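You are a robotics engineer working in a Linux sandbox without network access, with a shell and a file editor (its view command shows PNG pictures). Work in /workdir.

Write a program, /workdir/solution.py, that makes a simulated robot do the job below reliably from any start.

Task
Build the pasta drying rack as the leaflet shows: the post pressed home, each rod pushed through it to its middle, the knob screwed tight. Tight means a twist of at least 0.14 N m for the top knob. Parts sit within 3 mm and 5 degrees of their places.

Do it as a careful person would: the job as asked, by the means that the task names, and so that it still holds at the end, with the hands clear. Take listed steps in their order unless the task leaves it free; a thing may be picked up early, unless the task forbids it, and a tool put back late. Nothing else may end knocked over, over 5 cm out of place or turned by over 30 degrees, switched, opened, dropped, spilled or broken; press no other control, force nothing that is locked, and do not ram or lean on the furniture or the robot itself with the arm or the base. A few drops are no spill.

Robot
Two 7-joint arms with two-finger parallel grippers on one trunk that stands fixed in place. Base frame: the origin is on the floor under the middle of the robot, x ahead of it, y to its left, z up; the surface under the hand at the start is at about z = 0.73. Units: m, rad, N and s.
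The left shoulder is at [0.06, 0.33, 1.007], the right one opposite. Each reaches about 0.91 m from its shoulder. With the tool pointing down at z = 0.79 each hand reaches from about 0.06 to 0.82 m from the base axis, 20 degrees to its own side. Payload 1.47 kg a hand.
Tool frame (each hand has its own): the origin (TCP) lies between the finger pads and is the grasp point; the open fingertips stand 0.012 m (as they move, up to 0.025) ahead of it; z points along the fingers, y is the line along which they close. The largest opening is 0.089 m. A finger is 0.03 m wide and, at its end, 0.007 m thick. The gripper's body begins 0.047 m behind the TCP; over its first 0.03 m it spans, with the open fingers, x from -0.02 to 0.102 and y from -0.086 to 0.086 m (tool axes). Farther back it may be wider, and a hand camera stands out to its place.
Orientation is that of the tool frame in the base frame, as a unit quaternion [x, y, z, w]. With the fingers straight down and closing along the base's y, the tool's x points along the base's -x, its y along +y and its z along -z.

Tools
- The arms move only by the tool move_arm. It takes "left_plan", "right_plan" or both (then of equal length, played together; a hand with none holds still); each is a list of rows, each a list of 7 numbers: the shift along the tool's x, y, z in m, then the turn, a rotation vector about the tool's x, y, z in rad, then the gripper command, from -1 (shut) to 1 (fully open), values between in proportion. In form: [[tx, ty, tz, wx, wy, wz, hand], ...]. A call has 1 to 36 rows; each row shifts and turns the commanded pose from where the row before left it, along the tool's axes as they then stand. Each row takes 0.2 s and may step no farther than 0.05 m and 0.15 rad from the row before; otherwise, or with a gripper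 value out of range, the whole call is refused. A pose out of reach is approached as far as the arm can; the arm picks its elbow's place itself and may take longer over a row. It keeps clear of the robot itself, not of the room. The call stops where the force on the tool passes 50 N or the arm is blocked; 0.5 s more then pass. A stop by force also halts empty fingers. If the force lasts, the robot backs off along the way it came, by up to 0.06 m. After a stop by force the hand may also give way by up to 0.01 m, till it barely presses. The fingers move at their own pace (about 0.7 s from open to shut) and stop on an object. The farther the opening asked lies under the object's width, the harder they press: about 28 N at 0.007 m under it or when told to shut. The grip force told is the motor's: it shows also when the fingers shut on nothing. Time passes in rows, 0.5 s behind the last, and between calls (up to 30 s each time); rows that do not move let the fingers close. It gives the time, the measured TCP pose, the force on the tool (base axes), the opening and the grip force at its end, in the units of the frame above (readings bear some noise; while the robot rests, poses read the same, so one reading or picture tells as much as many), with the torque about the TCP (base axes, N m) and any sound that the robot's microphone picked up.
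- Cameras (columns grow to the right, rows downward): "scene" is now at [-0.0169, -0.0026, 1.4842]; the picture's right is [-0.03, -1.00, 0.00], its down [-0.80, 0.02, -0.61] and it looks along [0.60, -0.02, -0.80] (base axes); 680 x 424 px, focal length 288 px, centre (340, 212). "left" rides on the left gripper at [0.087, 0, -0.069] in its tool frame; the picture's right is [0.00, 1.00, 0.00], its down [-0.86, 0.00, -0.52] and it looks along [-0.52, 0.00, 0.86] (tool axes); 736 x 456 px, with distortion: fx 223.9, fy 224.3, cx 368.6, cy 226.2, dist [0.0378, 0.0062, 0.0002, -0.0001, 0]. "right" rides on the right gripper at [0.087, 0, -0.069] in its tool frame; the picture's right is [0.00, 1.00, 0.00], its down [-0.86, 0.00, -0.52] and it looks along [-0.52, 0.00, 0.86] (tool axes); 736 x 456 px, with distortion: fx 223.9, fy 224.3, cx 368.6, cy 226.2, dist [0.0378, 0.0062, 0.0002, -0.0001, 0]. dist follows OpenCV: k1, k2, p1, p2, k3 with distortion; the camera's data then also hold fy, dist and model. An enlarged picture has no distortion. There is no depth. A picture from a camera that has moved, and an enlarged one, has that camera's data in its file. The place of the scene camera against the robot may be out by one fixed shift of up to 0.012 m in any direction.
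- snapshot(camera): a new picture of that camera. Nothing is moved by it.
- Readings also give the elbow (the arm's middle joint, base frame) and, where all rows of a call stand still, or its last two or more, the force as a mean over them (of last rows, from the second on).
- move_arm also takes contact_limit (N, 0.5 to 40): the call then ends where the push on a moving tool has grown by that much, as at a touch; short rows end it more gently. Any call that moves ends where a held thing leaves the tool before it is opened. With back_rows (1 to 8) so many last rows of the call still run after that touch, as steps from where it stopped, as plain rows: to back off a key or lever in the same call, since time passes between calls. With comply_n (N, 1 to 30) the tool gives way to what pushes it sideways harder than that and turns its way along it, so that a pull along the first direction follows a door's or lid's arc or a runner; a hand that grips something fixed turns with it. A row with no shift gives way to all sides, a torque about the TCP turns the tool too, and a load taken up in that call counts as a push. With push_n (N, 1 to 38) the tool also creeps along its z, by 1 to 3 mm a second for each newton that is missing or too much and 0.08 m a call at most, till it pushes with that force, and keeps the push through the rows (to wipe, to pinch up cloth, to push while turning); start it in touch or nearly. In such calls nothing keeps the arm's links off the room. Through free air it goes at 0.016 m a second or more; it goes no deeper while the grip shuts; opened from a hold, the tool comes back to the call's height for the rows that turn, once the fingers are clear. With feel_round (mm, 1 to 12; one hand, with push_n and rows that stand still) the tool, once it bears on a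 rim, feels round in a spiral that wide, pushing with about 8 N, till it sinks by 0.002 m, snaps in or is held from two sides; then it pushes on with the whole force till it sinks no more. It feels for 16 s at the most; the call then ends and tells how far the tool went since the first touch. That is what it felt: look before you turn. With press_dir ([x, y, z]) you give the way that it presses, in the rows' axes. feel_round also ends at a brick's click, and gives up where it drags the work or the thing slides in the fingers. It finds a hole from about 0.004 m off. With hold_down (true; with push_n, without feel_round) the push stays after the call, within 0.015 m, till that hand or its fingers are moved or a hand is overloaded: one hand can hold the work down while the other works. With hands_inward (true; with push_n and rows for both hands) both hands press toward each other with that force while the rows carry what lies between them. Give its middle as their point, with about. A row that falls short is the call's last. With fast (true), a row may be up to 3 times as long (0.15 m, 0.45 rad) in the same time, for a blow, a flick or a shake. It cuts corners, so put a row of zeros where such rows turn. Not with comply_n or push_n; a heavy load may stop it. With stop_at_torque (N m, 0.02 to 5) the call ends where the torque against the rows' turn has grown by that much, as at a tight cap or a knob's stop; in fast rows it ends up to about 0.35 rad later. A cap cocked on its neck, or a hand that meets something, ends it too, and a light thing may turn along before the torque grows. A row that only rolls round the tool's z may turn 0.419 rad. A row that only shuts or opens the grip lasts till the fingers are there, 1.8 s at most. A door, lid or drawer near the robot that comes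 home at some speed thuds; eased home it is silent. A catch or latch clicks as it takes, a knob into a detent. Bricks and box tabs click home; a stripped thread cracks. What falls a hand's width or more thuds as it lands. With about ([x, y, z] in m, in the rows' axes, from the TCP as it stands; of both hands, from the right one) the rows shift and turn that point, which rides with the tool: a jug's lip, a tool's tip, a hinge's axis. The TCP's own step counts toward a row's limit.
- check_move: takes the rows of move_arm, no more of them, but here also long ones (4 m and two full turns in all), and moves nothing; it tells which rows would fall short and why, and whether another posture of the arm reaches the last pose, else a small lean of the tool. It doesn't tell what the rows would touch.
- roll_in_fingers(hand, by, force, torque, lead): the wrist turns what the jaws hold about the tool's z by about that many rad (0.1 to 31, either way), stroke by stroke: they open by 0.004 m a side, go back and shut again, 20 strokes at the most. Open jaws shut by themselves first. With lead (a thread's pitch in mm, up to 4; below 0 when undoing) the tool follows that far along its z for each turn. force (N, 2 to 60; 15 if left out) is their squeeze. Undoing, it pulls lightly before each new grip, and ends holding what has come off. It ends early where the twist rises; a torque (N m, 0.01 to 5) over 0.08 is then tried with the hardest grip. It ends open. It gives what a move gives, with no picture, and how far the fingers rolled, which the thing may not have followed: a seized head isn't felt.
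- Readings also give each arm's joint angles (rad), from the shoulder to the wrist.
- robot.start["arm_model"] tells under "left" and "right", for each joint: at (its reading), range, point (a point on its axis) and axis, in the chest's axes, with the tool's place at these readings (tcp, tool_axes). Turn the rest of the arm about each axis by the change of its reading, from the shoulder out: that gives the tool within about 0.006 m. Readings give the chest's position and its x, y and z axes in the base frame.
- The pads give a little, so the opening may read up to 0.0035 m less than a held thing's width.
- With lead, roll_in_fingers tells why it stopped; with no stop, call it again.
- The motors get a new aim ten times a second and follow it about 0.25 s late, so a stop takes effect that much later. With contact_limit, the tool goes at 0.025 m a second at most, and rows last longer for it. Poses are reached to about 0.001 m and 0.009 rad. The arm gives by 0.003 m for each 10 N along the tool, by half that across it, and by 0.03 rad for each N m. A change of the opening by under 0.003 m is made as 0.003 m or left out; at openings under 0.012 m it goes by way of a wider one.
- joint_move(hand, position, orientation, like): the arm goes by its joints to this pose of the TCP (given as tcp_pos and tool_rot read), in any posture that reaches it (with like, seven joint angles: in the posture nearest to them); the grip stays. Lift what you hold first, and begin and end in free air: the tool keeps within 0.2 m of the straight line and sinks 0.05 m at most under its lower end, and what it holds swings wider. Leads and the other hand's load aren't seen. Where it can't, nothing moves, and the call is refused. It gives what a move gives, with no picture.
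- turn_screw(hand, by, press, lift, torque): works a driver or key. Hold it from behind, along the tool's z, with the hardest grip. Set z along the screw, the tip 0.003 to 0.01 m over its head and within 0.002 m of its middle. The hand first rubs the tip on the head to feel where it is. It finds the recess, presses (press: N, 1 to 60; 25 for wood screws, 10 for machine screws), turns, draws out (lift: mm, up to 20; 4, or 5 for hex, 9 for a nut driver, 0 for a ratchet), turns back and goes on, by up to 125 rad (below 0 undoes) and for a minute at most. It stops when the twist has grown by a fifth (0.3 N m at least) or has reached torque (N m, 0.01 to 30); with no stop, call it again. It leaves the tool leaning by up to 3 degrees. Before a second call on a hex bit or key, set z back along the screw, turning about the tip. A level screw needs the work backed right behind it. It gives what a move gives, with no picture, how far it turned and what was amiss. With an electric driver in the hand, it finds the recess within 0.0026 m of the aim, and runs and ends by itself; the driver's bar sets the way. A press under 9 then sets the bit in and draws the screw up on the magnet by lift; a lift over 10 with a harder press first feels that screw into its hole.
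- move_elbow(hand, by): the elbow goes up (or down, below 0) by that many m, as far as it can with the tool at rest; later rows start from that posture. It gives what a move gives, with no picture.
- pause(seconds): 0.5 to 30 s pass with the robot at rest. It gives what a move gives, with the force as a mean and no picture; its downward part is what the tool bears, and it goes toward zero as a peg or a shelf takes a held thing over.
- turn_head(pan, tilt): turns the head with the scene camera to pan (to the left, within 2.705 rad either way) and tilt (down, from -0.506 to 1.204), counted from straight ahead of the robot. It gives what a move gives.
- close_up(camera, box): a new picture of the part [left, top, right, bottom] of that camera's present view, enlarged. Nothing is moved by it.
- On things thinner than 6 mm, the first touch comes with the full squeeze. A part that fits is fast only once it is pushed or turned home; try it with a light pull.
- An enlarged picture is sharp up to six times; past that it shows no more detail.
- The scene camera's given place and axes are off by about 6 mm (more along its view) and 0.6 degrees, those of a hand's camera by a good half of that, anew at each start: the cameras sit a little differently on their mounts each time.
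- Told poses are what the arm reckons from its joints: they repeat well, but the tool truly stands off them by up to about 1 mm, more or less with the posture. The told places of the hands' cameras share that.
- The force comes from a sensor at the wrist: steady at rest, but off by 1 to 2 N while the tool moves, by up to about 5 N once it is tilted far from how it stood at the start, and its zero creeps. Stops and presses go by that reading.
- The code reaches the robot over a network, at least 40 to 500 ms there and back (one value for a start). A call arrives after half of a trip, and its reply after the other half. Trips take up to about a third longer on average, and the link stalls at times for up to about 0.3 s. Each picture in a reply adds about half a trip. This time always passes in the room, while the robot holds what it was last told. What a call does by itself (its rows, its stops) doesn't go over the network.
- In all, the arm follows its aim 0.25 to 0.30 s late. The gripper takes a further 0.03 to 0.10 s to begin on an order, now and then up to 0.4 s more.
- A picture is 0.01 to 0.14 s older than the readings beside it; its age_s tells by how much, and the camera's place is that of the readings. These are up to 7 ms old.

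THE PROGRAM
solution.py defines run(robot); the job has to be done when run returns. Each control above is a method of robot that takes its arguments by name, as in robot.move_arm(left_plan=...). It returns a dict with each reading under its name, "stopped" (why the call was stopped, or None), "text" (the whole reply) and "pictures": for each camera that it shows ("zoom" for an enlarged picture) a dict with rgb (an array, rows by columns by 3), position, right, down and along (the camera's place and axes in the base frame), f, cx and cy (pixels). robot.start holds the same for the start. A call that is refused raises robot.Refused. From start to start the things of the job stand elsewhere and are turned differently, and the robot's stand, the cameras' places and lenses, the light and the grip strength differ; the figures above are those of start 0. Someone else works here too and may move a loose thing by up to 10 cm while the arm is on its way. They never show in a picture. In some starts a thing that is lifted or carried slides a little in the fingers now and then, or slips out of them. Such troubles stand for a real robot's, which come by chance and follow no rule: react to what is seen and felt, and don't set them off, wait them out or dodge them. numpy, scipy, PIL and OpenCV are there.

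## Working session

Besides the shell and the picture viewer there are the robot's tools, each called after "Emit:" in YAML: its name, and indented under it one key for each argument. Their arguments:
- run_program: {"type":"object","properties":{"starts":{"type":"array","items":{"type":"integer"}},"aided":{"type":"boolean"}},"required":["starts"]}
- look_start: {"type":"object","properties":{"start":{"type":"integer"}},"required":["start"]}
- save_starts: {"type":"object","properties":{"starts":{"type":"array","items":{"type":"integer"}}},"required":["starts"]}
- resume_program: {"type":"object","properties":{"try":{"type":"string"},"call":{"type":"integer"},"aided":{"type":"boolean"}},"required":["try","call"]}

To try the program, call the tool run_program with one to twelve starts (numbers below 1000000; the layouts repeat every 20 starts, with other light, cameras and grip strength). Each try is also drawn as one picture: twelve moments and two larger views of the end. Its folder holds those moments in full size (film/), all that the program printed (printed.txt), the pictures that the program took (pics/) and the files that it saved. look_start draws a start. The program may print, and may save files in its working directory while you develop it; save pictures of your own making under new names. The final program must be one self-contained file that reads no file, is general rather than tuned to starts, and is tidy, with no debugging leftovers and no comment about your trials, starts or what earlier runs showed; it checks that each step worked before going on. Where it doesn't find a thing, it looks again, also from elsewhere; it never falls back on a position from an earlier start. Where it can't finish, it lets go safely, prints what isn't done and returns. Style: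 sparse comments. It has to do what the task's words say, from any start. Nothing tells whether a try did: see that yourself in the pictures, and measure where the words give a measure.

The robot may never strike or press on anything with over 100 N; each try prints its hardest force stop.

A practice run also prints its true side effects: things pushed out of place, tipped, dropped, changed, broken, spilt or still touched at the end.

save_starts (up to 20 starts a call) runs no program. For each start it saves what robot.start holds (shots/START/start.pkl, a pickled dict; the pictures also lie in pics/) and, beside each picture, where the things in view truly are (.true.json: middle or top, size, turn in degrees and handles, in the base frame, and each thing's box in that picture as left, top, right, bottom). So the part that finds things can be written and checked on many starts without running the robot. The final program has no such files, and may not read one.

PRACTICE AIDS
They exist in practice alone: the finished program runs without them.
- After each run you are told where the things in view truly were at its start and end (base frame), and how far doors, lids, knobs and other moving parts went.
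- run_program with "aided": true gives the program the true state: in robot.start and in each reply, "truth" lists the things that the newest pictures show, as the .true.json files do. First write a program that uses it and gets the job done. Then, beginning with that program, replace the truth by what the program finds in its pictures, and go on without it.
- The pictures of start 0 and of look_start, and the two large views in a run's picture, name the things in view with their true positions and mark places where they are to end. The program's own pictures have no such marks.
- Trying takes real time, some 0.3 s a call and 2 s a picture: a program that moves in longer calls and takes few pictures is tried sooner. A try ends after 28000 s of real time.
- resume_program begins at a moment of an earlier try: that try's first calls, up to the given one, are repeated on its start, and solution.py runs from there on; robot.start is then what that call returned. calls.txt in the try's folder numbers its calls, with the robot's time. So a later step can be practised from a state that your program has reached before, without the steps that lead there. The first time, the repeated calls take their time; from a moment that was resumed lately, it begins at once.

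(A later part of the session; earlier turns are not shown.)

```bash
cd /workdir; cat dev/p5_bench.py
```

```text
NAMES = {LOWER: "lower foot", CROSS: "cross foot", POST: "post", ROD: "rod", KNOB: "knob"}
GOOD_MATCH = 0.6
ELBOW_OUT = [0.86, -0.78, -0.84, 2.18, -0.56, 1.55, 0.2]
TURNED_OVER = [0.86 - PI, 0.78, PI - 0.84, 2.18, -0.56, 1.55, 0.2]  # the same, with the shoulder the other way round
CROSSING, OVER_RACK = 0.115, 0.42  # heights above the table
OPEN_AIR = 0.12


class Mover:
    """Moving the arms round the growing rack."""

    def __init__(self, robot):
        self.robot = robot
        self.arms = self.left, self.right = Arm(robot, "left"), Arm(robot, "right")
        self.left.heard = self.right.heard
        self.table = 0.73
        self.rack = self.post = self.knob = None
        self.built, self.rods = [], {}

    @property
    def parts(self):
        return [*self.built, *self.rods.values()]

    def other(self, arm):
        return self.right if arm is self.left else self.left

    def from_rack(self, p):
        return (np.asarray(p) - self.rack.T[:3, 3]) * [1, 1, 0]

    def clearance(self, arm, poses):
        """How far the arm stays off the rack at each pose."""
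        if not self.post:
            return np.ones(len(poses))
        rack = np.vstack([beads(body.shape, body.T) for body in (*self.parts, self.knob) if body])
        return np.array([np.min(cdist(balls[:, :3], rack[:, :3]) - balls[:, 3:] - rack[:, 3]) for balls in map(arm.balls, poses)])

    def suits(self, arm, *poses):
        return max(map(arm.overreach, poses)) < 0.01 and self.clearance(arm, poses).min() > 0.01

    def lifted(self, arm, T, height, radius=0.0):
        """T, at least this high over the table and this far from the post, and drawn in to the arm's reach."""
        away = self.from_rack(T[:3, 3]) if radius else EX
        moved = pose(unit(away) * max(radius - norm(away), 0) + EZ * max(self.table + height - T[2, 3], 0)) @ T
        excess = max(arm.overreach(moved) - max(arm.overreach(T), -0.01), 0)
        return pose(-1.3 * excess * toward(arm.outward(moved[:3, 3]))) @ moved

    def route(self, arm, start, goal, height, radius=0.0):
        low = min(height, 0.08)
        out, back = ([self.lifted(arm, T, *place) for place in ((low, 0), (low, radius), (height, radius))] for T in (start, goal))
        across = [self.lifted(arm, T, height, radius) for T in arm.path(out[-1], back[-1], 0.2, 0.7)]
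        return [*out, *across, *back[::-1], goal]

    def routes(self, arm, goal, height):
        """Ways to goal that keep off the rack: straight or round it, then over it."""
        for top in (height, OVER_RACK) if self.post else (height,):
            for radius in (0, 0.25, 0.32):
                way = self.route(arm, arm.aim, goal, top, radius)
                poses = np.array([arm.aim, *arm.trace(way, 0.015, 0.1)])
                gone = np.r_[0, np.cumsum(norm(np.diff(poses[:, :3, 3], axis=0), axis=1))]
                room = self.clearance(arm, poses)
                near_ends = np.minimum(room[0] + 0.2 * gone, room[-1] + 0.2 * (gone[-1] - gone))
                if np.all(room >= np.minimum(near_ends - 0.005, 0.02)):
                    yield way
                    break

    def travel(self, arm, *choices, height=CROSSING, **options):
        """Goes to the first choice in reach, in another posture if need be, and gives its number.
        A choice is a pose, or a list of it and the poses that have to be in reach from it."""
        for posture in (None, ELBOW_OUT, TURNED_OVER) if choices else ():
            if posture:
                self.park(arm, posture=posture)
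            for number, choice in enumerate(choices):
                goal, *onward = np.reshape(choice, (-1, 4, 4))
                for way in self.routes(arm, goal, height):
                    if arm.reaches(*way, *onward):
                        arm.go(*way, **options)
                        return number
        raise OutOfReach(f"the {arm.side} hand found no way")

    def carrying_height(self, goal):
        return max(goal[2, 3] - self.table, CROSSING)

    def bring(self, arm, choices):
        return self.travel(arm, *choices, height=self.carrying_height(choices[0][0]), step=0.025, turn=0.1, rest=1)

    def parking(self, arm):
        return pose(arm.shoulder * [1, 1, 0] + [0.33, 0.12 * arm.sign, self.table + 0.32], down(0))

    def elbow_room(self, arm, T):
        """How far the arm stays off the rack and off the table, up to what a change of posture needs."""
        return np.minimum([self.clearance(arm, [T])[0], np.min(arm.balls(T) @ [0, 0, 1, -1]) - self.table], OPEN_AIR)

    def edge_away(self, arm):
        """Takes the one short step in reach that leaves the arm most room."""
        level = toward(np.arange(8) * PI / 4)
        ways = [0 * EZ, EZ, *level, *(level + 0.5 * EZ)]
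        turns = [0 * EZ, *np.eye(3), *-np.eye(3)]
        steps = [pose(0.04 * way) @ arm.aim @ spin(0.3 * turn) for way, turn in product(ways, turns)][1:]
        home, least = self.parking(arm), np.minimum(self.elbow_room(arm, arm.aim), 0.02)
        steps.sort(key=lambda T: 0.3 * norm((T - home)[:3, 3]) - self.elbow_room(arm, T) @ [2, 1])
        for T in steps:
            if np.all(self.elbow_room(arm, T) >= least) and arm.reaches(T):
                arm.move(T, contact_limit=5)
                return

    def draw_back(self, arm, home):
        """Goes toward home till the arm is in the open."""
        for _ in range(10):
            ways = list(self.routes(arm, home, 0.3))
            if ways:
                arm.move(*next((way for way in ways if arm.reaches(*way)), ways[0]))
            rest = arm.trace([home], 0.05, PI)
            if arm.miss(home)[0] < 0.2 or min(self.elbow_room(arm, T).min() for T in (arm.aim, *rest)) >= OPEN_AIR:
                return
            self.edge_away(arm)
        raise Trouble(f"the {arm.side} hand could not draw back")

    def park(self, *arms, posture=ELBOW_OUT):
        for arm in arms:
            home = self.parking(arm)
            if arm.miss(home)[0] > 0.01:
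                self.draw_back(arm, home)
            if arm.miss(home)[0] > 0.01 or norm(arm.joints - posture) > 0.3:
                arm.take_posture(home, posture)

    def let_go(self, arm, opening=FULL_OPENING):
        arm.grip(opening)
        arm.load = None
        arm.move(backed(arm.aim, 0.06))

    def lower(self, arm, floor):
        """Goes down till something is touched. Gives how far above floor that was."""
        arm.move(raised(arm.aim, floor - 0.012 - arm.aim[2, 3]), step=0.004, contact_limit=4)
        return arm.tcp[2, 3] - floor

    def put_down(self, arm, *goals):
        """Sets the held part on the table with the tool at one of the goals, warily, as it may have slipped."""
        floor, is_rod = goals[0][2, 3], arm.load.shape is ROD
        with suppress(Trouble):
            self.travel(arm, *(raised(goal, 0.04) for goal in goals), contact_limit=10,
                        height=max(self.carrying_height(arm.aim), 0.32 * is_rod))
        if self.lower(arm, floor) > 0.07 and is_rod:
            self.tip_over(arm, floor)
        self.let_go(arm, arm.opening + 0.008)

    def tip_over(self, arm, floor):
        """Lays down a rod that hangs from the fingers, by drawing the hand aside while its end rests on the table."""
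        along = toward(heading(arm.aim[:3, 0]))
        arm.move(raised(arm.aim, 0.04), pose(0.04 * EZ - 0.12 * along) @ arm.aim)
        for _ in range(4):
            if self.lower(arm, floor) < 0.05:
                break
            arm.press(arm.trace([pose(0.07 * along) @ arm.aim], 0.0025, 0.1), 3)

    def free(self, arm):
        """Lays back what the hand carries, or lets go of what it holds in the rack."""
        arm.rest()
        if arm.load and arm.opening > 0.005:
            arm.move(raised(arm.aim, 0.05), step=0.01, contact_limit=10)
            self.put_down(arm, arm.source)
        elif arm.miss(self.parking(arm))[0] > 0.01:
            self.let_go(arm, min(arm.opening + 0.02, FULL_OPENING))
        arm.load = None

    def recover(self):
        for arm in self.arms:
            self.free(arm)
            self.park(arm)


class Bench(Mover):
    """Finding, taking and measuring parts."""

    def __init__(self, robot):
        super().__init__(robot)
        self.eyes = Eyes(robot, {arm.side: arm for arm in self.arms}, self.rods)
        self.last_rod = None

    def table_view(self):
        area = [(x, y, self.table) for x in (0.25, 0.85) for y in (-0.7, 0.7)]
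        return self.eyes.view("scene", np.array(area))

    def bare_spots(self, radius, own=None):
        """Places on the table and how much bare wood lies round each, the part own aside."""
        view = self.table_view()
        wood, dark, pale = (overhead(view, name, self.table) for name in ("wood", "dark", "pale"))
        bare, cells = wood - dark - pale > 0.4, at_height(self.table)
        if own:
            local = np.abs(carry(inv(own.T), cells) - own.shape.box.mean(0))
            bare |= np.all(local < np.ptp(own.shape.box, axis=0) / 2 + 0.04, axis=2) & (wood > 0.3)
        room = cv2.distanceTransform(cv2.medianBlur(bare.astype(np.uint8), 5), cv2.DIST_L2, 5) * CELL
        return cells.reshape(-1, 3), np.minimum(room.ravel(), radius)

    def spot(self, camera, shape):
        """Rough poses of the loose parts of a shape that a camera shows within reach, the likeliest first.
        Of the rods, any that lie across the others come first, then those near the rack."""
        view = self.table_view() if camera == "scene" else self.eyes.view(camera)
        found = [T for T in guesses(view, shape, self.table, known=self.parts)
                 if min(norm((middle(shape, T) - arm.shoulder)[:2]) for arm in self.arms) < 0.78]
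        if shape is ROD:
            in_line_with_rest = lambda T: np.median([norm(np.cross(T[:3, 2], U[:3, 2])) for U in found]) < 0.06
            found = sorted(found, key=lambda T: (in_line_with_rest(T), norm(self.from_rack(T[:3, 3]))))
        rated = []
        for T in found:
            if sum(share > GOOD_MATCH for _, share in rated) < 3:
                rated.append(recognise(self.eyes.view(camera, corners(shape, T), 0.04), shape, T, 15 * MM))
        rated.sort(key=lambda item: -min(item[1], GOOD_MATCH if shape is ROD else 1))
        return [T for T, share in rated if share > 0.3]

    def sightings(self, arm, shape):
        """Rough poses of loose parts of a shape: by the head first, then by the hand from several places."""
        if shape is ROD and self.last_rod is not None:
            yield self.last_rod
        self.park(arm)
        yield from self.spot("scene", shape)
        for x, y in ((0.4, 0.38), (0.52, 0.5), (0.28, 0.25)):
            with suppress(OutOfReach):
                self.travel(arm, pose((x, y * arm.sign, self.table + 0.34), down(0, -0.45)), height=0.34, rest=1)
            yield from self.spot(arm.side, shape)

    def viewpoints(self, arm, shape, T, azimuth):
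        centre, distance = middle(shape, T), 0.19 + np.ptp(shape.box, axis=0).max() / 3
        best = 0.1 if shape is KNOB else -0.3
        angles = sorted(product(np.arange(-3, 5) * PI / 4, (-0.3, 0.1, 0.5, -0.7)), key=lambda a: abs(a[0]) + 3 * abs(a[1] - best))
        poses = (self.eyes.stand(arm, centre, azimuth + turn, lean, distance) for turn, lean in angles)
        return [view for view in poses if self.suits(arm, view)][:8]

    def examine(self, arm, shape, T, grasps):
        """Looks at a sighting from above. Gives the part's pose and the view, or None."""
        long = np.argmax(np.ptp(shape.box, axis=0))
        for _ in range(3):
            centre, axis = middle(shape, T), T[:3, long] * (shape is not KNOB)
            self.travel(arm, *self.viewpoints(arm, shape, T, heading(grasps(T)[0][:3, 0])), rest=1)
            near = guesses(self.eyes.view(arm.side, corners(shape, T), 0.12), shape, self.table, centre, self.parts)
            for T in sorted(near, key=lambda T: norm(middle(shape, T) - centre) + 0.2 * norm(np.cross(axis, T[:3, long])))[:3]:
                view = self.eyes.view(arm.side, corners(shape, T), 0.025)
                T, share = recognise(view, shape, T, 10 * MM)
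                if share > GOOD_MATCH:
                    break
            else:
                return None
            if norm(middle(shape, T) - centre) < 0.045:
                return T, view
        return None

    def close_in(self, arm, T, grasps, onward):
        """Goes to just before the first grasp from which the part at T can be taken on. Gives that grasp."""
        grasps = [G for G in grasps if self.suits(arm, G, backed(G, 0.07))][:8]
        choices = [[backed(G, 0.07), G] + (then and self.route(arm, G, then[0], self.carrying_height(then[0])) + then[1:])
                   for G in grasps for then in onward(inv(G) @ T)]
        return choices[self.travel(arm, *choices, height=0.07, rest=1)][1]

    def draw_aside(self, arm, force, torque):
        """Draws a part away from what one finger has met beside it; force and torque are the readings in free air."""
        arm.press([arm.aim] * 4, 8)
        across, along = arm.tcp[:3, 1], arm.tcp[:3, 0]
        away = toward(heading(across)) * np.sign((arm.torque - torque) @ along + 0.04 * (arm.force - force) @ across)
        arm.move(raised(arm.aim, 0.002))
        arm.grip(0)
        arm.press([arm.aim] * 5 + arm.trace([pose(0.035 * away) @ arm.aim], 0.0025, 0.1), 8)

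    def take(self, arm, shape, T, goal):
        """Goes forward to goal and grips the part at T. Gives whether it is between the fingers."""
        opening, width = arm.width, np.ptp(shape.box, axis=0)[np.argmax(np.abs(goal[:3, 1] @ T[:3, :3]))]
        stopped = arm.move(backed(goal, 0.05), backed(goal, 0.006 * (shape is ROD)), step=0.02, contact_limit=6)
        if stopped:
            arm.move(backed(arm.aim, 0.015))
        if stopped or shape is ROD:
            arm.grip(width + 0.0035)  # the fingers are thicker above their tips and must pass what lies beside
            unloaded = arm.force, arm.torque
            stopped = arm.move(goal, step=0.003, contact_limit=6)
        if not stopped or arm.miss(goal)[0] < 3 * MM:
            if abs(arm.grip(0) - width + 0.0015) < 0.004:
                arm.source, arm.load = goal, Body(shape, Frame(inv(arm.tcp) @ T))
                return True
        elif arm.miss(goal)[0] < 0.025 and np.min(beads(shape, T) @ [0, 0, 1, -1]) < self.table + 0.012:
            self.draw_aside(arm, *unloaded)
        self.let_go(arm, opening)
        return False

    def pick(self, arm, shape, grasps, opening, onward=lambda held: [[]]):
        """Finds a loose part and takes it by one of grasps(its pose) that lets the tool go on to
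        one of onward(its pose in the hand). Gives that pose."""
        missed = []
        untried = lambda G: all(norm(G[:3, 3] - M[:3, 3]) > 0.015 or abs(G[:3, 1] @ M[:3, 1]) < 0.92 for M in missed)
        for T in self.sightings(arm, shape):
            arm.width = opening
            with suppress(OutOfReach):
                for _ in range(5):
                    seen = self.examine(arm, shape, T, grasps)
                    if not seen:
                        break
                    T, first_view = seen
                    grasp = self.close_in(arm, T, filter(untried, grasps(T)), onward)
                    body, view = Body(shape, Frame(T, 0.003, 0.02)), self.eyes.view(arm.side, corners(shape, T))
                    if self.rack:
                        fit([(first_view, [body]), (view, [body])], 3 * MM)
                    else:  # views from two sides disagree till the cameras are calibrated
                        body.frames[0].restart(0.012, 0.02)
                        fit([(view, [body])], 20 * MM)
                    if match(view, body) < GOOD_MATCH:
                        continue
                    goal = body.T @ inv(T) @ grasp
                    if self.take(arm, shape, body.T, goal):
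                        return arm.load.T
                    missed.append(goal)
        raise Trouble(f"no {NAMES[shape]} could be picked up")

    def in_hand(self, arm, shape, held):
        """Measures how a part sits in or before the fingers."""
        view = self.eyes.view(arm.side, corners(shape, arm.tcp @ held), 0.02)
        for doubt in (1, 2) if arm.opening > 0.005 else ():
            body = Body(shape, view.frames[0], Frame(held, 0.005 * doubt, 0.05 * doubt))
            fit([(view, [body])], 8 * MM * doubt)
            if match(view, body) > GOOD_MATCH + 0.15 * (2 - doubt):
                return body.frames[1].T
        raise Trouble(f"the {NAMES[shape]} has slipped")

    def measure(self, views, extra=(), reach=4 * MM):
        """Fits the rack, and the extra bodies with it. Gives how well the feet match in the best view."""
        self.rack.T = levelled(raised(self.rack.T, self.table - self.rack.T[2, 3]))
        self.rack.restart([0.003, 0.003, 0.001], [0.002, 0.002, 0.03])
        self.eyes.mount["scene"].restart(0.001, 0.001)
        fit([(view, self.built + list(extra)) for view in views], reach)
        self.eyes.mount["scene"].restart()
        self.rack.restart()
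        return max(match(view, foot, [*self.built, *extra]) for view in views for foot in self.built[:2])

    def sight(self, arm, shape, held, views):
        """Measures the rack and a held part together. Gives the part's pose in the hand."""
        for doubt in (1, 3):
            part = Body(shape, Frame(arm.tcp, 0.003 * doubt, 0.03 * doubt), Frame(held))
            feet = self.measure(views, [part], 4 * MM * doubt)
            slide = slide_to_ends(views, part.T, 0.03, self.built) if shape is ROD else 0
            if abs(slide) > 4 * MM:
                part.frames[1].T = held @ pose(EZ * slide)
                feet = self.measure(views, [part])
            if min(feet, max(match(view, part, self.built) for view in views)) > GOOD_MATCH:
                return inv(arm.tcp) @ part.T
        raise Trouble(f"the {NAMES[shape]} has slipped" if feet > GOOD_MATCH else "the rack is not where it was")

    def rack_points(self):
        top = 0.36 if self.post else 0.04
        return carry(self.rack.T, [(x, y, z) for x in (-0.12, 0.12) for y in (-0.12, 0.12) for z in (0, top)])

    def rack_guesses(self, before):
        yield before
        for T in guesses(self.table_view(), LOWER, self.table, before[:3, 3]):
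            turn = wrap(heading(T[:3, 0]) - heading(before[:3, 0]), PI / min(len(self.built), 2))
            yield pose([*T[:2, 3], self.table], rot(EZ * turn) @ before[:3, :3])

    def find_rack(self):
        """Looks for the rack afresh, in case it has been shifted."""
        before = self.rack.T.copy()
        for start in self.rack_guesses(before):
            self.rack.T = start
            view = self.eyes.view("scene", self.rack_points(), 0.03)
            self.rack.restart([0.01, 0.01, 0], [0, 0, 0.08])
            fit([(view, self.built)], 12 * MM)
            if self.measure([view]) > GOOD_MATCH:
                return
        self.rack.T = before
        raise Trouble("the rack can't be made out")

    def from_side(self, target, points):
        """A view by the left hand from beside the target."""
        arm, goals = self.left, []
        arm.width = 0.01
        for azimuth in (1.7, 2.1, 1.3):
            R = down(azimuth - PI / 2) @ rot(-EX * 0.45)
            goals.append(pose(target + 0.19 * toward(azimuth) + 0.14 * EZ - R @ self.eyes.mount[arm.side].T[:3, 3], R))
        if min(arm.miss(goal)[0] for goal in goals) > 0.01:
            self.travel(arm, *goals, height=goals[0][2, 3] - self.table, rest=2)
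        return self.eyes.view(arm.side, points)
```

```bash
cd /workdir; sed -n 727,790p runs/034_start126/log.txt | sed 's/array(//g; s/, /,/g; s/  */ /g' | cut -c1-260
```

```text
== step 11 rod 8 after call 496 cpu 62 wall 1603
#497 t=972.1 pause L n=0 seconds=0.5 p=[0.4427,0.1908,1.0857] F=[0.03,-0.85,-0.5] T=[0.11,-0.03,-0.02] op=0.0285/0.0 q=[1.1,-0.5,-0.7,2.1,-0.2,1.3,2.8] ey=0.44 
#497 t=972.1 pause R n=0 seconds=0.5 p=[0.5154,0.0159,1.0461] F=[0.25,0.75,4.04] T=[-0.12,0.02,0.02] op=0.0355/27.6 q=[0.9,0.3,-0.3,1.4,0.1,1.4,2.1] ey=-0.23 
#498 t=973.5 R n=1 p=[0.5148,0.0156,1.0448] F=[0.01,0.53,1.12] T=[-0.08,0.01,-0.02] op=0.0551/0.0 q=[0.9,0.3,-0.3,1.4,0.1,1.4,2.1] ey=-0.23 
#499 t=974.8 R n=2 p=[0.5151,0.0153,1.104] F=[-0.1,0.6,-0.1] T=[-0.11,-0.01,-0.01] op=0.0551/0.0 q=[0.9,0.4,-0.3,1.2,0.1,1.6,2.1] ey=-0.22 
 route right len 0.01 top 1.12 room 0.035
#500 check ok 4
#501 t=977.5 R n=6 p=[0.515,0.0113,1.1153] F=[0.0,0.8,0.1] T=[-0.13,0.0,-0.01] op=0.0651/0.0 q=[0.8,0.4,-0.3,1.1,0.1,1.6,1.5] ey=-0.22 
#502 t=981.3 R n=4 contact_limit=6 p=[0.5147,0.012,1.0456] F=[-0.5,0.4,0.3] T=[-0.08,-0.08,-0.01] op=0.0651/0.1 q=[0.9,0.3,-0.3,1.4,0.1,1.4,1.5] ey=-0.23 
#503 t=982.9 R n=3 contact_limit=8 p=[0.5149,0.0119,1.0457] F=[-0.52,0.35,0.32] T=[-0.07,-0.07,-0.01] op=0.0651/0.1 q=[0.9,0.3,-0.3,1.4,0.1,1.4,1.5] ey=-0.23 
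#504 t=984.4 R n=3 contact_limit=8 p=[0.5148,0.0119,1.0457] F=[-0.41,0.35,0.43] T=[-0.08,-0.07,0.0] op=0.0651/0.0 q=[0.9,0.3,-0.3,1.4,0.1,1.4,1.5] ey=-0.23 
#505 t=986.0 R n=3 contact_limit=8 p=[0.5159,0.0118,1.0469] F=[-0.3,0.49,0.29] T=[-0.1,-0.05,-0.01] op=0.0651/0.0 q=[0.9,0.3,-0.3,1.4,0.1,1.4,1.5] ey=-0.23 
 trim [ 0.63 -0.2 0.05 0.05 0.1 -0.14]
#506 t=987.6 R n=1 p=[0.5159,0.0121,1.0471] F=[0.19,1.32,0.22] T=[-0.03,-0.04,-0.01] op=0.0359/27.9 q=[0.9,0.3,-0.3,1.4,0.1,1.4,1.5] ey=-0.23 
#507 t=990.7 R n=11 p=[0.5154,0.0122,1.0467] F=[-0.4,0.3,2.3] T=[-0.09,-0.05,0.15] op=0.0359/27.4 q=[0.9,0.3,-0.3,1.4,0.1,1.4,2.1] ey=-0.23 
#508 pic156 scene
#509 pic157 scene
#510 pic158 scene
#511 pic159 scene
#512 pic160 scene
 TROUBLE in find_rack the rack can't be made out
 d063 bad_find_rack [[0.41,0.42,0.25]]
#513 t=998.0 pause L n=0 seconds=0.5 p=[0.4428,0.1908,1.0857] F=[0.17,-0.77,-0.51] T=[0.1,0.01,-0.02] op=0.0285/0.1 q=[1.1,-0.5,-0.7,2.1,-0.2,1.3,2.8] ey=0.44 
#513 t=998.0 pause R n=0 seconds=0.5 p=[0.5154,0.0122,1.0467] F=[-0.25,0.34,2.67] T=[-0.08,-0.08,0.13] op=0.0359/27.5 q=[0.9,0.3,-0.3,1.4,0.1,1.4,2.1] ey=-0.23 
#514 t=999.6 L n=1 p=[0.4428,0.1908,1.0857] F=[0.17,-0.79,-0.53] T=[0.09,0.02,-0.02] op=0.0485/0.0 q=[1.1,-0.5,-0.7,2.1,-0.2,1.3,2.8] ey=0.44 
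#515 t=1000.9 L n=2 p=[0.4352,0.1995,1.144] F=[0.6,-1.0,-0.6] T=[0.11,0.08,-0.03] op=0.0485/0.0 q=[1.1,-0.5,-0.6,2.0,-0.2,1.4,2.8] ey=0.44 
 route left len 0.26 top 1.14 room 0.158
 route left len 0.35 top 1.15 room 0.161
#516 check ok 4
#517 t=1005.5 L n=16 p=[0.3891,0.4494,1.0495] F=[0.4,-0.8,-0.2] T=[0.08,0.08,-0.03] op=0.0485/0.0 q=[1.3,-1.2,-0.9,2.1,-0.9,1.9,0.5] ey=0.60 
#518 t=1007.3 joint_move L n=0 p=[0.3896,0.4501,1.0493] F=[0.2,-0.6,-0.1] T=[0.08,0.03,-0.03] op=0.0485/0.1 q=[0.8,-0.7,-0.8,2.2,-0.5,1.5,0.2] ey=0.48 
#519 t=1008.7 pause L n=0 seconds=0.5 p=[0.3896,0.4503,1.0496] F=[0.15,-0.67,-0.08] T=[0.07,0.03,-0.03] op=0.0485/0.0 q=[0.8,-0.7,-0.8,2.2,-0.5,1.5,0.2] ey=0.48 
#519 t=1008.7 pause R n=0 seconds=0.5 p=[0.5153,0.0122,1.0464] F=[-0.08,0.5,3.04] T=[-0.11,-0.05,0.11] op=0.0359/27.6 q=[0.9,0.3,-0.3,1.4,0.1,1.4,2.1] ey=-0.23 
#520 t=1010.0 R n=1 p=[0.5152,0.0124,1.045] F=[-0.33,0.38,0.58] T=[-0.07,-0.06,0.0] op=0.0562/0.1 q=[0.9,0.3,-0.3,1.4,0.1,1.4,2.1] ey=-0.23 
#521 t=1011.3 R n=2 p=[0.5154,0.0123,1.1047] F=[-0.1,0.6,-0.1] T=[-0.11,-0.01,-0.01] op=0.0562/0.1 q=[0.9,0.4,-0.3,1.2,0.1,1.6,2.1] ey=-0.22 
 route right len 0.47 top 1.10 room 0.027
 route right len 0.61 top 1.15 room 0.043
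#522 check ok 3
#523 t=1016.6 R n=15 p=[0.3901,-0.4492,1.0483] F=[-0.3,0.5,-0.2] T=[-0.09,-0.04,0.0] op=0.0562/0.2 q=[0.7,-0.7,-0.8,2.2,-0.5,1.5,0.1] ey=-0.46 
#524 pic161 scene
#525 pic162 scene
#526 pic163 scene
#527 pic164 scene
 find rack [ 515.22 9.43 729.49 -0.02 -0.03 -131.13]
 d064 rack [[0.9,0.89,0.85]]
#528 t=1023.0 pause L n=0 seconds=0.5 p=[0.3897,0.4503,1.0495] F=[0.41,-0.35,-0.12] T=[0.04,0.07,-0.04] op=0.0485/0.1 q=[0.8,-0.7,-0.8,2.2,-0.5,1.5,0.2] ey=0.48 
#528 t=1023.0 pause R n=0 seconds=0.5 p=[0.3901,-0.4492,1.0484] F=[-0.27,0.47,-0.09] T=[-0.09,-0.03,0.0] op=0.0562/0.0 q=[0.7,-0.7,-0.8,2.2,-0.5,1.5,0.1] ey=-0.46 
 route right len 0.52 top 1.12 room 0.038
#529 check ok 6
#530 t=1027.4 R n=14 p=[0.5134,0.0102,1.1151] F=[0.0,0.4,-0.4] T=[-0.08,-0.01,-0.01] op=0.0651/0.0 q=[0.8,0.4,-0.3,1.1,0.1,1.6,1.8] ey=-0.22 
#531 t=1029.5 R n=1 p=[0.5154,0.0092,1.1176] F=[-0.5,0.2,0.0] T=[-0.05,-0.07,0.0] op=0.0651/0.1 q=[0.8,0.4,-0.3,1.1,0.1,1.7,1.8] ey=-0.22 
#532 t=1033.2 R n=4 contact_limit=6 p=[0.5155,0.0092,1.0477] F=[-0.1,0.3,0.0] T=[-0.07,-0.01,-0.01] op=0.0651/0.0 q=[0.9,0.3,-0.3,1.4,0.1,1.4,1.8] ey=-0.23 
#533 t=1035.0 R n=3 contact_limit=8 p=[0.5158,0.009,1.0479] F=[-0.02,0.35,0.02] T=[-0.07,0.0,-0.01] op=0.0651/0.0 q=[0.9,0.3,-0.3,1.4,0.1,1.4,1.8] ey=-0.23 
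#534 t=1036.5 R n=3 contact_limit=8 p=[0.5158,0.0098,1.0478] F=[0.03,0.36,0.04] T=[-0.06,0.01,-0.01] op=0.0651/0.1 q=[0.9,0.3,-0.3,1.4,0.1,1.4,1.8] ey=-0.23 
 trim [-0. -0.57 -0.31 -0.09 0.07 -0.25]
#535 t=1038.1 R n=1 p=[0.5154,0.0093,1.0478] F=[0.12,0.53,0.23] T=[-0.12,0.01,-0.01] op=0.0355/28.1 q=[0.9,0.3,-0.3,1.4,0.1,1.4,1.8] ey=-0.23 
#536 t=1040.3 R n=6 p=[0.516,0.0093,1.0481] F=[0.5,1.9,2.8] T=[-0.13,0.04,0.07] op=0.0355/28.2 q=[0.9,0.3,-0.4,1.4,0.1,1.4,2.0] ey=-0.23 
#537 pic165 scene
 find rack [ 515.94 9.96 729.32 0.02 0.01 -140.42]
 d065 rack [[0.92,0.76,0.81]]
 route left len 0.12 top 1.04 room 0.194
#538 check ok 1
#539 t=1043.7 L n=5 p=[0.4689,0.4022,0.9513] F=[0.7,-0.6,-0.1] T=[0.07,0.08,-0.01] op=0.0192/0.1 q=[0.9,-0.7,-1.0,2.5,-0.7,0.8,0.3] ey=0.48 
#540 pic166 left
```

```bash
cd /workdir; sed -n 876,1036p runs/034_start139/log.txt | grep -v '^#[0-9]* pic' | sed 's/array(//g; s/, /,/g; s/  */ /g' | cut -c1-230
```

```text
== step 15 screw the knob tight after call 597 cpu 75 wall 1731
 recognise knob far [ 0.425 -0.3969 0.7508] axis [-0.4 -0. 0.92] share 0.94
 d075
 recognise knob far [0.368 0.1831 0.7542] axis [ 1. -0.04 0.08] share 0.43
 d076
 recognise knob far [0.3682 0.1513 0.7516] axis [ 0.98 -0.01 0.18] share 0.41
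 d077
 route right len 0.16 top 1.04 room 0.206
#603 check ok 1
#604 t=932.2 R n=6 p=[0.401,-0.3992,0.8789] F=[-0.8,0.2,-0.1] T=[-0.04,-0.11,0.01] op=0.0492/0.1 q=[1.0,-0.5,-1.1,2.5,-0.5,1.1,0.2] ey=-0.46 
 recognise knob hand [ 0.4259 -0.3946 0.7508] axis [-0.4 0. 0.91] share 0.93
 d078
 examine knob ([ 431.96,-394.59, 737.12, -0.07, -23.83, 0. ]),[ 0.4259,-0.3946, 0.7508]))
 route right len 0.04 top 0.87 room 0.209
#607 check ok 2
#608 t=934.5 R n=5 p=[0.3924,-0.3954,0.8282] F=[-0.3,0.3,-0.1] T=[-0.04,-0.04,-0.01] op=0.0492/0.2 q=[0.6,-0.5,-1.1,2.9,-1.2,0.2,0.6] ey=-0.43 
#610 t=938.1 R n=4 contact_limit=6 p=[0.4205,-0.3958,0.764] F=[0.1,0.3,-0.1] T=[-0.05,0.0,-0.02] op=0.0492/0.0 q=[0.5,0.3,-0.9,2.8,-1.1,-0.4,0.7] ey=-0.32 
#611 t=939.1 R n=1 p=[0.4206,-0.3958,0.7642] F=[-0.35,0.48,0.09] T=[-0.07,-0.04,-0.02] op=0.0324/27.8 q=[0.5,0.3,-0.9,2.8,-1.1,-0.4,0.7] ey=-0.32 
 take True [ 421.54 -394.59 764.97 176.09 -0.25 37.19]
 d079 take [[0.93],[0.93]]
 held [ -0.82 -1.4 29.24 -179.63 0.62 0.1 ]
 route right len 0.19 top 0.81 room 0.084
#612 check ok 3
#613 t=942.0 R n=10 p=[0.4701,-0.248,0.808] F=[-0.4,0.3,-0.4] T=[-0.05,-0.06,-0.01] op=0.0324/28.3 q=[1.1,0.3,-1.1,2.3,-2.3,-0.3,2.5] ey=-0.24 
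#614 t=942.8 R n=1 p=[0.4724,-0.2473,0.8089] F=[-0.3,0.4,-0.2] T=[-0.07,-0.03,-0.02] op=0.0324/27.3 q=[1.1,0.4,-1.1,2.3,-2.3,-0.3,2.5] ey=-0.24 
 route right len 0.56 top 1.12 room 0.033
#615 check right hand would fall short: row 4,5,6 (row 4: joint 6,7 at its end (1 is at the shoulder); short by 0.045 m and 0.14 rad; another posture of the arm reaches the last pose) 6
 route right len 0.61 top 1.15 room 0.033
#616 check right hand would fall short: row 4,5,6,7 (row 4: joint 6,7 at its end (1 is at the shoulder); short by 0.056 m and 0.175 rad; another posture of the arm reaches the last pose) 7
 route right len 0.44 top 1.05 room 0.051
 route right len 0.66 top 1.15 room 0.051
#617 check ok 5
#618 t=946.4 R n=13 p=[0.3898,-0.4503,1.0493] F=[-0.6,-0.1,-0.6] T=[-0.01,-0.09,0.0] op=0.0324/27.5 q=[0.8,0.4,-1.6,1.7,-2.7,-1.4,2.4] ey=-0.28 
#619 joint_move REFUSED it found no way there; nothing moved
 route right len 0.53 top 1.12 room 0.033
#620 check right hand would fall short: row 3,4,5 (row 3: joint 6,7 at its end (1 is at the shoulder); short by 0.155 m and 0.192 rad; another posture of the arm reaches the last pose) 5
 route right len 0.58 top 1.15 room 0.033
#621 check right hand would fall short: row 2,3,4,5,6 (row 2: joint 5,6 at its end (1 is at the shoulder); short by 0.087 m and 0.122 rad; another posture of the arm reaches the last pose) 6
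#622 joint_move REFUSED it found no way there; nothing moved
 route right len 0.53 top 1.12 room 0.033
#623 check right hand would fall short: row 3,4,5 (row 3: joint 6,7 at its end (1 is at the shoulder); short by 0.155 m and 0.192 rad; another posture of the arm reaches the last pose) 5
 route right len 0.58 top 1.15 room 0.033
#624 check right hand would fall short: row 2,3,4,5,6 (row 2: joint 5,6 at its end (1 is at the shoulder); short by 0.087 m and 0.122 rad; another posture of the arm reaches the last pose) 6
 TROUBLE in travel the right hand found no way
#625 t=947.9 pause L n=0 seconds=0.5 p=[0.3897,0.4499,1.0496] F=[-0.69,-0.02,-0.04] T=[-0.01,-0.11,-0.01] op=0.0103/0.1 q=[0.8,-0.7,-0.8,2.2,-0.5,1.5,0.2] ey=0.48 
#625 t=947.9 pause R n=0 seconds=0.5 p=[0.3898,-0.4501,1.0492] F=[-0.33,0.29,-0.51] T=[-0.05,-0.06,0.0] op=0.0324/27.8 q=[0.8,0.4,-1.6,1.7,-2.7,-1.4,2.4] ey=-0.28 
#626 t=949.0 pause L n=0 seconds=0.5 p=[0.3897,0.4499,1.0496] F=[-0.68,-0.05,-0.05] T=[0.0,-0.11,-0.01] op=0.0103/0.1 q=[0.8,-0.7,-0.8,2.2,-0.5,1.5,0.2] ey=0.48 
#626 t=949.0 pause R n=0 seconds=0.5 p=[0.3898,-0.4501,1.0492] F=[-0.33,0.29,-0.51] T=[-0.06,-0.06,0.0] op=0.0324/27.7 q=[0.8,0.4,-1.6,1.7,-2.7,-1.4,2.4] ey=-0.28 
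#627 t=951.6 R n=5 contact_limit=10 p=[0.3906,-0.45,1.099] F=[-0.2,0.4,-0.5] T=[-0.07,-0.04,0.0] op=0.0324/27.9 q=[0.8,0.4,-1.6,1.6,-2.7,-1.6,2.4] ey=-0.28 
 route right len 0.35 top 1.10 room 0.207
#628 check ok 4
#629 t=966.7 R n=13 contact_limit=10 p=[0.4231,-0.3943,0.8057] F=[-0.2,0.3,-0.6] T=[-0.07,-0.05,-0.02] op=0.0324/27.8 q=[0.7,0.1,-1.2,2.6,-1.8,-0.3,1.4] ey=-0.33 
#630 t=969.7 R n=13 contact_limit=4 p=[0.4232,-0.3943,0.7646] F=[-0.2,0.4,-0.4] T=[-0.07,-0.04,-0.02] op=0.0324/28.3 q=[0.6,0.3,-1.1,2.8,-1.2,-0.5,0.8] ey=-0.30 ['stopped in row 12 (right hand): touch']
#631 t=970.7 R n=1 p=[0.4234,-0.3943,0.7645] F=[-0.2,0.51,-0.3] T=[-0.08,-0.02,-0.02] op=0.0401/0.1 q=[0.6,0.3,-1.1,2.8,-1.2,-0.5,0.8] ey=-0.30 
#632 t=972.2 R n=2 p=[0.3991,-0.3934,0.8203] F=[-0.1,1.0,0.0] T=[-0.16,0.0,-0.06] op=0.0401/0.0 q=[0.7,-0.0,-1.1,2.6,-2.6,-0.3,2.2] ey=-0.36 
 route right len 0.26 top 1.05 room 0.211
 route right len 0.47 top 1.15 room 0.211
#633 check ok 3
#634 t=976.6 R n=9 p=[0.3898,-0.4501,1.0502] F=[-0.1,0.5,-0.1] T=[-0.1,-0.04,0.0] op=0.0401/0.2 q=[-2.3,-0.4,1.6,1.7,-2.7,-1.4,2.4] ey=-0.28 
#635 t=981.5 joint_move R n=0 p=[0.3897,-0.4495,1.049] F=[-0.3,0.3,-0.3] T=[-0.07,-0.05,0.0] op=0.0401/0.1 q=[0.8,-0.7,-0.8,2.2,-0.5,1.5,0.2] ey=-0.48 
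 find rack [551.2 -9.64 729.36 -0.03 -0. 16.99]
 d080 rack [[0.9,0.91,0.83]]
 recognise knob far [ 0.4287 -0.4002 0.7505] axis [-0.38 -0.21 0.9 ] share 0.91
 d081
 recognise knob far [0.3676 0.1852 0.7523] axis [0.87 0.49 0.01] share 0.39
 d082
 recognise knob far [0.3689 0.1516 0.7502] axis [ 0.98 -0. 0.18] share 0.42
 d083
 route right len 0.16 top 1.03 room 0.200
#642 check ok 1
#643 t=987.2 R n=6 p=[0.4101,-0.4117,0.8796] F=[-0.2,0.4,-0.3] T=[-0.07,-0.04,0.0] op=0.0492/0.1 q=[1.1,-0.6,-1.2,2.5,-0.7,1.1,-0.2] ey=-0.49 
 recognise knob hand [ 0.4289 -0.3977 0.7508] axis [-0.38 -0.21 0.9 ] share 0.93
 d084
 examine knob ([ 434.69,-394.6 , 737.34, 12.42, -22.78, -0. ]),[ 0.4289,-0.3977, 0.7508]))
 route right len 0.04 top 0.87 room 0.205
#646 check ok 2
#647 t=989.6 R n=5 p=[0.3991,-0.4134,0.8282] F=[0.0,0.4,-0.3] T=[-0.05,-0.02,-0.01] op=0.0492/0.1 q=[0.8,-0.9,-1.5,2.8,-1.1,0.5,-0.2] ey=-0.52 
#649 t=993.2 R n=4 contact_limit=6 p=[0.4252,-0.3989,0.7657] F=[-0.1,0.1,-0.2] T=[-0.02,-0.02,0.0] op=0.0492/0.1 q=[1.3,-0.7,-2.0,2.7,-1.4,0.2,0.1] ey=-0.53 
#650 t=994.4 R n=1 p=[0.4252,-0.3989,0.7657] F=[-0.23,0.11,-0.09] T=[-0.04,-0.04,-0.01] op=0.0329/28.4 q=[1.3,-0.7,-2.0,2.7,-1.4,0.2,0.1] ey=-0.53 
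 take True [ 424.79 -399.84 764.95 -164.11 -41.84 -38.05]
 d085 take [[0.93],[0.93]]
 held [ -3.29 0.81 29.8 174.1 44.32 0.01]
 route right len 0.19 top 0.81 room 0.100
#651 check ok 3
#652 t=997.1 R n=10 p=[0.4755,-0.2471,0.8109] F=[-0.2,0.2,-0.6] T=[-0.04,-0.05,-0.01] op=0.0329/28.2 q=[1.8,-0.3,-1.9,2.6,-1.2,0.0,0.5] ey=-0.43 
#653 t=997.9 R n=1 p=[0.4734,-0.2472,0.809] F=[-0.2,0.2,-0.4] T=[-0.04,-0.04,-0.01] op=0.0329/28.0 q=[1.8,-0.3,-1.9,2.6,-1.2,0.1,0.5] ey=-0.43 
 route right len 0.56 top 1.12 room 0.033
#654 check ok 6
#655 t=1004.1 R n=27 p=[0.5562,-0.0096,1.1232] F=[-0.3,0.2,-0.5] T=[-0.05,-0.05,0.0] op=0.0329/28.0 q=[1.0,0.6,-0.9,0.9,0.5,1.8,0.9] ey=-0.18 
#656 t=1005.1 R n=2 p=[0.5538,-0.0112,1.124] F=[-0.3,0.2,-0.6] T=[-0.04,-0.06,0.0] op=0.0329/27.8 q=[1.1,0.6,-1.0,0.9,0.5,1.8,0.9] ey=-0.18 
 in hand [-0.39 0.92 0.28 0.26 0.22 0. ]
 d086 inhand [[0.75]]
#658 t=1006.9 R n=4 contact_limit=8 p=[0.5528,-0.012,1.1111] F=[-0.17,0.18,-0.58] T=[-0.05,-0.07,0.0] op=0.0329/28.3 q=[1.1,0.6,-1.0,1.0,0.5,1.7,0.9] ey=-0.18 
#659 t=1008.1 R n=3 contact_limit=8 p=[0.5541,-0.0111,1.1111] F=[-0.29,0.32,-0.51] T=[-0.06,-0.07,0.0] op=0.0329/28.3 q=[1.1,0.6,-1.0,1.0,0.5,1.8,0.9] ey=-0.18 
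 trim [ 0.23 -0.46 -0.2 -0.29 -0.32 0.03]
 route left len 0.39 top 1.13 room 0.102
#660 check ok 3
#661 t=1011.4 L n=13 p=[0.4431,0.1382,1.1336] F=[0.69,-0.5,-0.55] T=[-0.03,0.04,-0.02] op=0.0103/0.1 q=[1.1,-0.4,-0.6,2.0,0.1,1.2,0.6] ey=0.42 
 sight: held moved [ 1.28 -0.76 -0.18 -0.15 -0.25 0.02] rack [550.9 -9.89 729.48 -0.03 -0.04 17.03]
 d087 sight [[0.0,0.7,0.88,0.84],[0.0,0.0,0.91,0.89],[0.9,0.93,0.77,0.8]]
#665 t=1013.5 R n=3 contact_limit=8 p=[0.553,-0.0102,1.1066] F=[-0.27,0.29,-0.6] T=[-0.06,-0.05,0.0] op=0.0329/27.8 q=[1.1,0.6,-1.0,1.0,0.5,1.7,0.9] ey=-0.18 
#666 t=1014.6 R n=3 contact_limit=8 p=[0.5532,-0.0102,1.1062] F=[-0.32,0.38,-0.47] T=[-0.08,-0.08,0.0] op=0.0329/27.6 q=[1.1,0.6,-1.0,1.0,0.5,1.7,0.9] ey=-0.18 
 trim [-0.07 -0.08 -0.01 0.11 -0.01 0.03]
 sight: held moved [-0.05 0.12 0.05 -0.12 0.01 -0. ] rack [550.85 -9.89 729.48 -0.03 -0.03 17. ]
 d088 sight [[0.0,0.65,0.88,0.86],[0.0,0.0,0.91,0.87],[0.89,0.93,0.8,0.8]]
#670 t=1016.8 R n=3 contact_limit=8 p=[0.553,-0.0103,1.104] F=[-0.36,0.29,-0.63] T=[-0.07,-0.04,0.0] op=0.0329/27.7 q=[1.1,0.6,-1.0,1.0,0.5,1.7,0.9] ey=-0.18 
 trim [-0.1 -0.03 0.14 0. -0.08 0.03]
#671 t=1018.6 R n=10 contact_limit=3 p=[0.5532,-0.0105,1.0964] F=[-0.3,0.1,-0.2] T=[-0.11,-0.02,-0.01] op=0.0329/28.1 q=[1.1,0.6,-1.0,1.1,0.5,1.7,0.9] ey=-0.18 ['stopped in row 6 (right hand): touch']
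#672 t=1019.6 R n=1 p=[0.5532,-0.0105,1.0963] F=[-0.25,0.26,-0.2] T=[-0.07,-0.03,0.0] op=0.0475/0.1 q=[1.1,0.6,-1.0,1.1,0.5,1.7,0.9] ey=-0.18 
 knob gap [ 0.02 -0.04 7.39 0.05 0.29 0. ]
 d089 gap [[0.0,0.0,0.89,0.78],[0.88,0.93,0.76,0.88]]
#675 t=1021.5 R n=3 contact_limit=8 p=[0.5511,-0.0093,1.0968] F=[-0.35,0.18,-0.34] T=[-0.03,-0.06,0.0] op=0.0475/0.1 q=[1.1,0.6,-1.0,1.1,0.5,1.7,0.9] ey=-0.18 
#676 t=1022.7 R n=3 contact_limit=8 p=[0.5511,-0.0097,1.0959] F=[-0.24,0.15,-0.4] T=[-0.04,-0.04,0.0] op=0.0475/0.0 q=[1.1,0.6,-1.0,1.1,0.5,1.7,0.9] ey=-0.18 
#677 t=1023.9 R n=3 contact_limit=8 p=[0.5512,-0.0098,1.0959] F=[-0.48,0.21,-0.42] T=[-0.05,-0.08,0.0] op=0.0475/0.0 q=[1.1,0.6,-1.0,1.1,0.5,1.7,0.9] ey=-0.18 
 trim [ 0.17 -0.03 -0.01 0.01 -0.36 0.17]
 route left len 0.08 top 1.13 room 0.072
#678 check ok 5
#679 t=1027.8 L n=16 p=[0.5089,0.183,1.124] F=[0.2,0.4,-0.6] T=[-0.07,-0.03,-0.03] op=0.0283/0.1 q=[0.7,-0.4,-0.5,2.2,0.5,0.9,2.0] ey=0.39 
 rod offset 8 [ 0.18 -0.02 -0.81 0.18 0.01 -0. ] at [ 0.5506 -0.0109 1.0383] rack [550.57 -10.25 729.51 -0.02 0.03 17.04] true None
 d090 offset [[0.95,0.74,0.78,0.88],[0.89,0.91,0.71,0.77]]
#682 t=1030.2 L n=4 p=[0.5268,0.1878,1.0442] F=[0.2,0.2,-0.4] T=[-0.05,-0.01,0.0] op=0.0283/0.1 q=[0.8,-0.1,-0.8,2.1,0.7,1.1,1.4] ey=0.35 
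#683 t=1034.2 L n=7 contact_limit=6 p=[0.5349,0.1177,1.0439] F=[0.52,-0.09,-0.47] T=[-0.02,0.03,-0.03] op=0.0283/0.1 q=[0.9,-0.1,-0.7,2.0,0.8,1.0,1.5] ey=0.33 
#684 t=1035.2 L n=1 p=[0.5349,0.1178,1.0439] F=[0.49,-0.06,-0.43] T=[-0.03,0.03,-0.03] op=0.0173/0.1 q=[0.9,-0.1,-0.7,2.0,0.8,1.0,1.5] ey=0.33 
#685 t=1098.1 roll_in_fingers R n=0 by=15.71 torque=0.1 lead=1.0 p=[0.5505,-0.0093,1.0939] F=[-0.37,0.3,-0.35] T=[-0.06,-0.08,-0.01] op=0.0487/0.1 q=[0.7,0.4,-0.2,1.1,0.1,1.6,1.1] ey=-0.23 ['fingers rolled: 15.708','strokes: 7']
#686 t=1160.7 roll_in_fingers R n=0 by=15.71 torque=0.1 lead=1.0 p=[0.5503,-0.0088,1.0923] F=[-0.4,0.29,-0.53] T=[-0.06,-0.07,0.0] op=0.0487/0.1 q=[0.6,0.4,0.0,1.1,0.0,1.6,1.2] ey=-0.24 ['fingers rolled: 15.708','strokes: 7']
#687 t=1197.1 roll_in_fingers R n=0 by=15.71 torque=0.1 lead=1.0 p=[0.5504,-0.0082,1.0912] F=[-0.38,0.29,-0.39] T=[-0.05,-0.06,0.0] op=0.0487/0.0 q=[0.4,0.4,0.2,1.1,-0.1,1.6,-0.1] ey=-0.25 ['fingers rolled: 5.62','strokes: 5','sto
 knob gap [ 0.01 -0.03 1.58 0.32 0.22 0. ]
 d091 gap [[0.0,0.0,0.85,0.89],[0.89,0.92,0.74,0.74]]
#690 t=1209.9 roll_in_fingers R n=0 by=1.0 torque=0.22 lead=1.0 p=[0.5503,-0.008,1.0912] F=[-0.47,0.26,-0.31] T=[-0.06,-0.09,0.0] op=0.0487/0.1 q=[0.4,0.4,0.2,1.1,-0.1,1.6,-0.0] ey=-0.25 ['fingers rolled: 0.017','strokes: 2','stop
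== step 16 look the rack over after call 690 cpu 85 wall 2081
#691 t=1211.0 pause L n=0 seconds=0.5 p=[0.5349,0.1178,1.0439] F=[0.61,-0.24,-0.5] T=[-0.01,0.03,-0.04] op=0.0173/0.1 q=[0.9,-0.1,-0.7,2.0,0.8,1.0,1.5] ey=0.33 
```

```bash
cd /workdir; grep -n "find rack\|rod offset" runs/034_start126/log.txt | sed 's/  */ /g' | cut -c1-200; ls runs/034_start126 | grep d06
```

```text
195: find rack [515.95 22.11 731.08 0.08 0.17 -4.7 ]
253: find rack [515.19 21.88 730.91 0.08 0.16 -4.75]
274: rod offset 0 [ 0.01 -3.1 124.68 1.83 -0.07 -0. ] at [0.5059 0.1465 0.8794] rack [516.68 22.37 729.99 -0. 0.22 -4.78] true None
287: rod offset 0 [ 0.2 -0.16 0.33 0.16 0.17 -0. ] at [0.5166 0.0226 0.8822] rack [516.53 22.35 729.82 0.02 0.13 -4.71] true None
296: find rack [516.21 22.45 730.08 -0.03 0.2 -20.68]
342: rod offset 1 [ -0.06 -3.02 124.48 1.9 -0.12 -0. ] at [0.4975 0.145 0.8983] rack [516.77 21.96 729.28 -0.07 0.15 -20.85] true None
356: rod offset 1 [-0.02 0.03 0.77 0.15 0.43 0. ] at [0.5171 0.0231 0.9013] rack [516.87 22.24 729.23 -0.04 0.11 -20.82] true None
366: find rack [518.48 19.32 729.28 0.07 0.12 -33.13]
396: find rack [519.46 19.84 729.48 -0.07 0.16 -42.18]
419: rod offset 2 [ 0.09 -3.1 123.93 1.76 0.19 0. ] at [0.5014 0.1423 0.9176] rack [517.95 19.39 729.2 -0.09 0.09 -42.2 ] true None
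433: rod offset 2 [ 0.13 -0.08 -0.27 0.05 0.04 -0. ] at [0.5179 0.0194 0.9205] rack [517.7 19.5 728.98 -0.08 0.08 -42.21] true None
442: find rack [518.03 19.02 729.46 -0.08 0.08 -56.61]
472: find rack [517.91 19.58 729.76 -0.13 0.1 -62.64]
495: rod offset 3 [ 0.13 -3.17 124.65 1.88 0.01 0. ] at [0.502 0.1429 0.937 ] rack [517.54 19.16 729.14 -0.09 0.07 -62.71] true None
509: rod offset 3 [ 0.13 -0.07 -0.57 0.03 0.37 0. ] at [0.5179 0.0192 0.9398] rack [517.52 19.64 728.77 -0.11 0.08 -62.81] true None
518: find rack [516.87 18.77 729.6 -0.04 0.05 -75.8 ]
548: find rack [515.92 18.32 729.72 -0.04 0.04 -82.56]
569: rod offset 4 [ -0.11 -2.98 124.55 1.82 -0.4 -0. ] at [0.5006 0.142 0.957 ] rack [515.82 18.27 729.38 -0.08 0.05 -82.76] true None
583: rod offset 4 [-0.15 0.12 -0.55 0.22 -0.07 -0. ] at [0.5164 0.0179 0.9601] rack [515.87 18.33 729.35 -0.06 0.04 -82.67] true None
592: find rack [515.96 16.49 729.51 -0.05 0.04 -95.03]
622: find rack [ 515.83 16. 729.49 -0.02 0.02 -100.94]
643: rod offset 5 [ 0. -3.04 123.89 1.71 0.1 0. ] at [0.4962 0.138 0.9764] rack [ 515.37 15.55 729.31 -0.05 0.01 -101.03] true None
657: rod offset 5 [ 0.14 -0.06 -0.55 0. 0.09 -0. ] at [0.5153 0.0151 0.9789] rack [ 515.36 15.56 728.8 -0.02 -0.02 -101.08] true None
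666: find rack [ 515.02 12.59 729.66 0.03 0.01 -121.9 ]
711: rod offset 6 [ -0.04 -3.02 124.52 1.76 0.1 0. ] at [0.4786 0.1311 0.9957] rack [ 515.71 12.12 729.08 -0.04 -0.03 -112.62] true None
725: rod offset 6 [ 0.18 -0.07 -1.27 0.03 -0.31 0. ] at [0.5156 0.0109 0.9986] rack [ 515.34 11.96 728.95 -0.03 -0.04 -112.61] true None
770: find rack [ 515.22 9.43 729.49 -0.02 -0.03 -131.13]
785: find rack [ 515.94 9.96 729.32 0.02 0.01 -140.42]
831: rod offset 7 [ -0.05 -3.86 131.49 1.65 0.1 0. ] at [0.4935 0.1396 1.0149] rack [ 514.88 9.77 729.47 -0.04 -0.01 -140.58] true None
844: rod offset 7 [ 0.15 -0.05 -0.62 0.08 0.29 -0. ] at [0.5146 0.0095 1.0183] rack [ 514.84 10.05 729.06 0.03 -0.03 -140.53] true None
853: find rack [ 513.52 6.78 729.75 -0.06 -0.05 -154.53]
884: find rack [ 511.97 7.42 729.72 -0.04 -0.05 -163.46]
907: rod offset 8 [ -0.04 -3.05 124.21 1.79 -0.21 -0. ] at [0.4987 0.1313 1.0352] rack [ 512.4 7.58 729.52 -0.04 -0.07 -163.61] true None
921: rod offset 8 [ 0.14 -0.08 -0.09 0.17 0.13 -0. ] at [0.5122 0.0076 1.0379] rack [ 512.54 7.61 729.18 0.04 -0.04 -163.51] true None
942: find rack [ 512.71 7.76 729.55 -0.01 -0.03 -163.55]
957: find rack [ 513.14 7.8 729.51 -0. -0.02 -163.54]
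1026: rod offset 8 [ 0.34 -0.13 0.24 0.11 0.13 0. ] at [0.5123 0.0076 1.038 ] rack [ 512.86 7.28 729.33 0.06 -0.04 -163.62] true None
1059: find rack [ 511.46 5.93 729.75 -0.01 0.01 -167.42]
1084: find rack [ 511.45 5.8 729.58 -0.01 0.01 -165.92]
1091: rod offset 8 [ 0.26 -0.24 2.22 0.16 2. 0. ] at [0.5106 0.0081 1.0379] rack [ 511.1 5.68 729.32 0.01 -0.05 -165.78] true None
1101: rod offset 8 [ 0.04 0.02 0.18 0.11 0.12 -0. ] at [0.5112 0.006 1.038 ] rack [ 511.37 5.74 729.12 0.02 -0.04 -165.79] true None
d060_sight_0.jpg
d060_sight_1.jpg
d060_sight_2.jpg
d061_offset_0.jpg
d061_offset_1.jpg
d062_offset_0.jpg
d062_offset_1.jpg
d063_bad_find_rack_0.jpg
d064_rack_0.jpg
d065_rack_0.jpg
d066_take_0.jpg
d066_take_1.jpg
d067_sight_0.jpg
d067_sight_1.jpg
d067_sight_2.jpg
d068_sight_0.jpg
d068_sight_1.jpg
d068_sight_2.jpg
d069_offset_0.jpg
d069_offset_1.jpg
```

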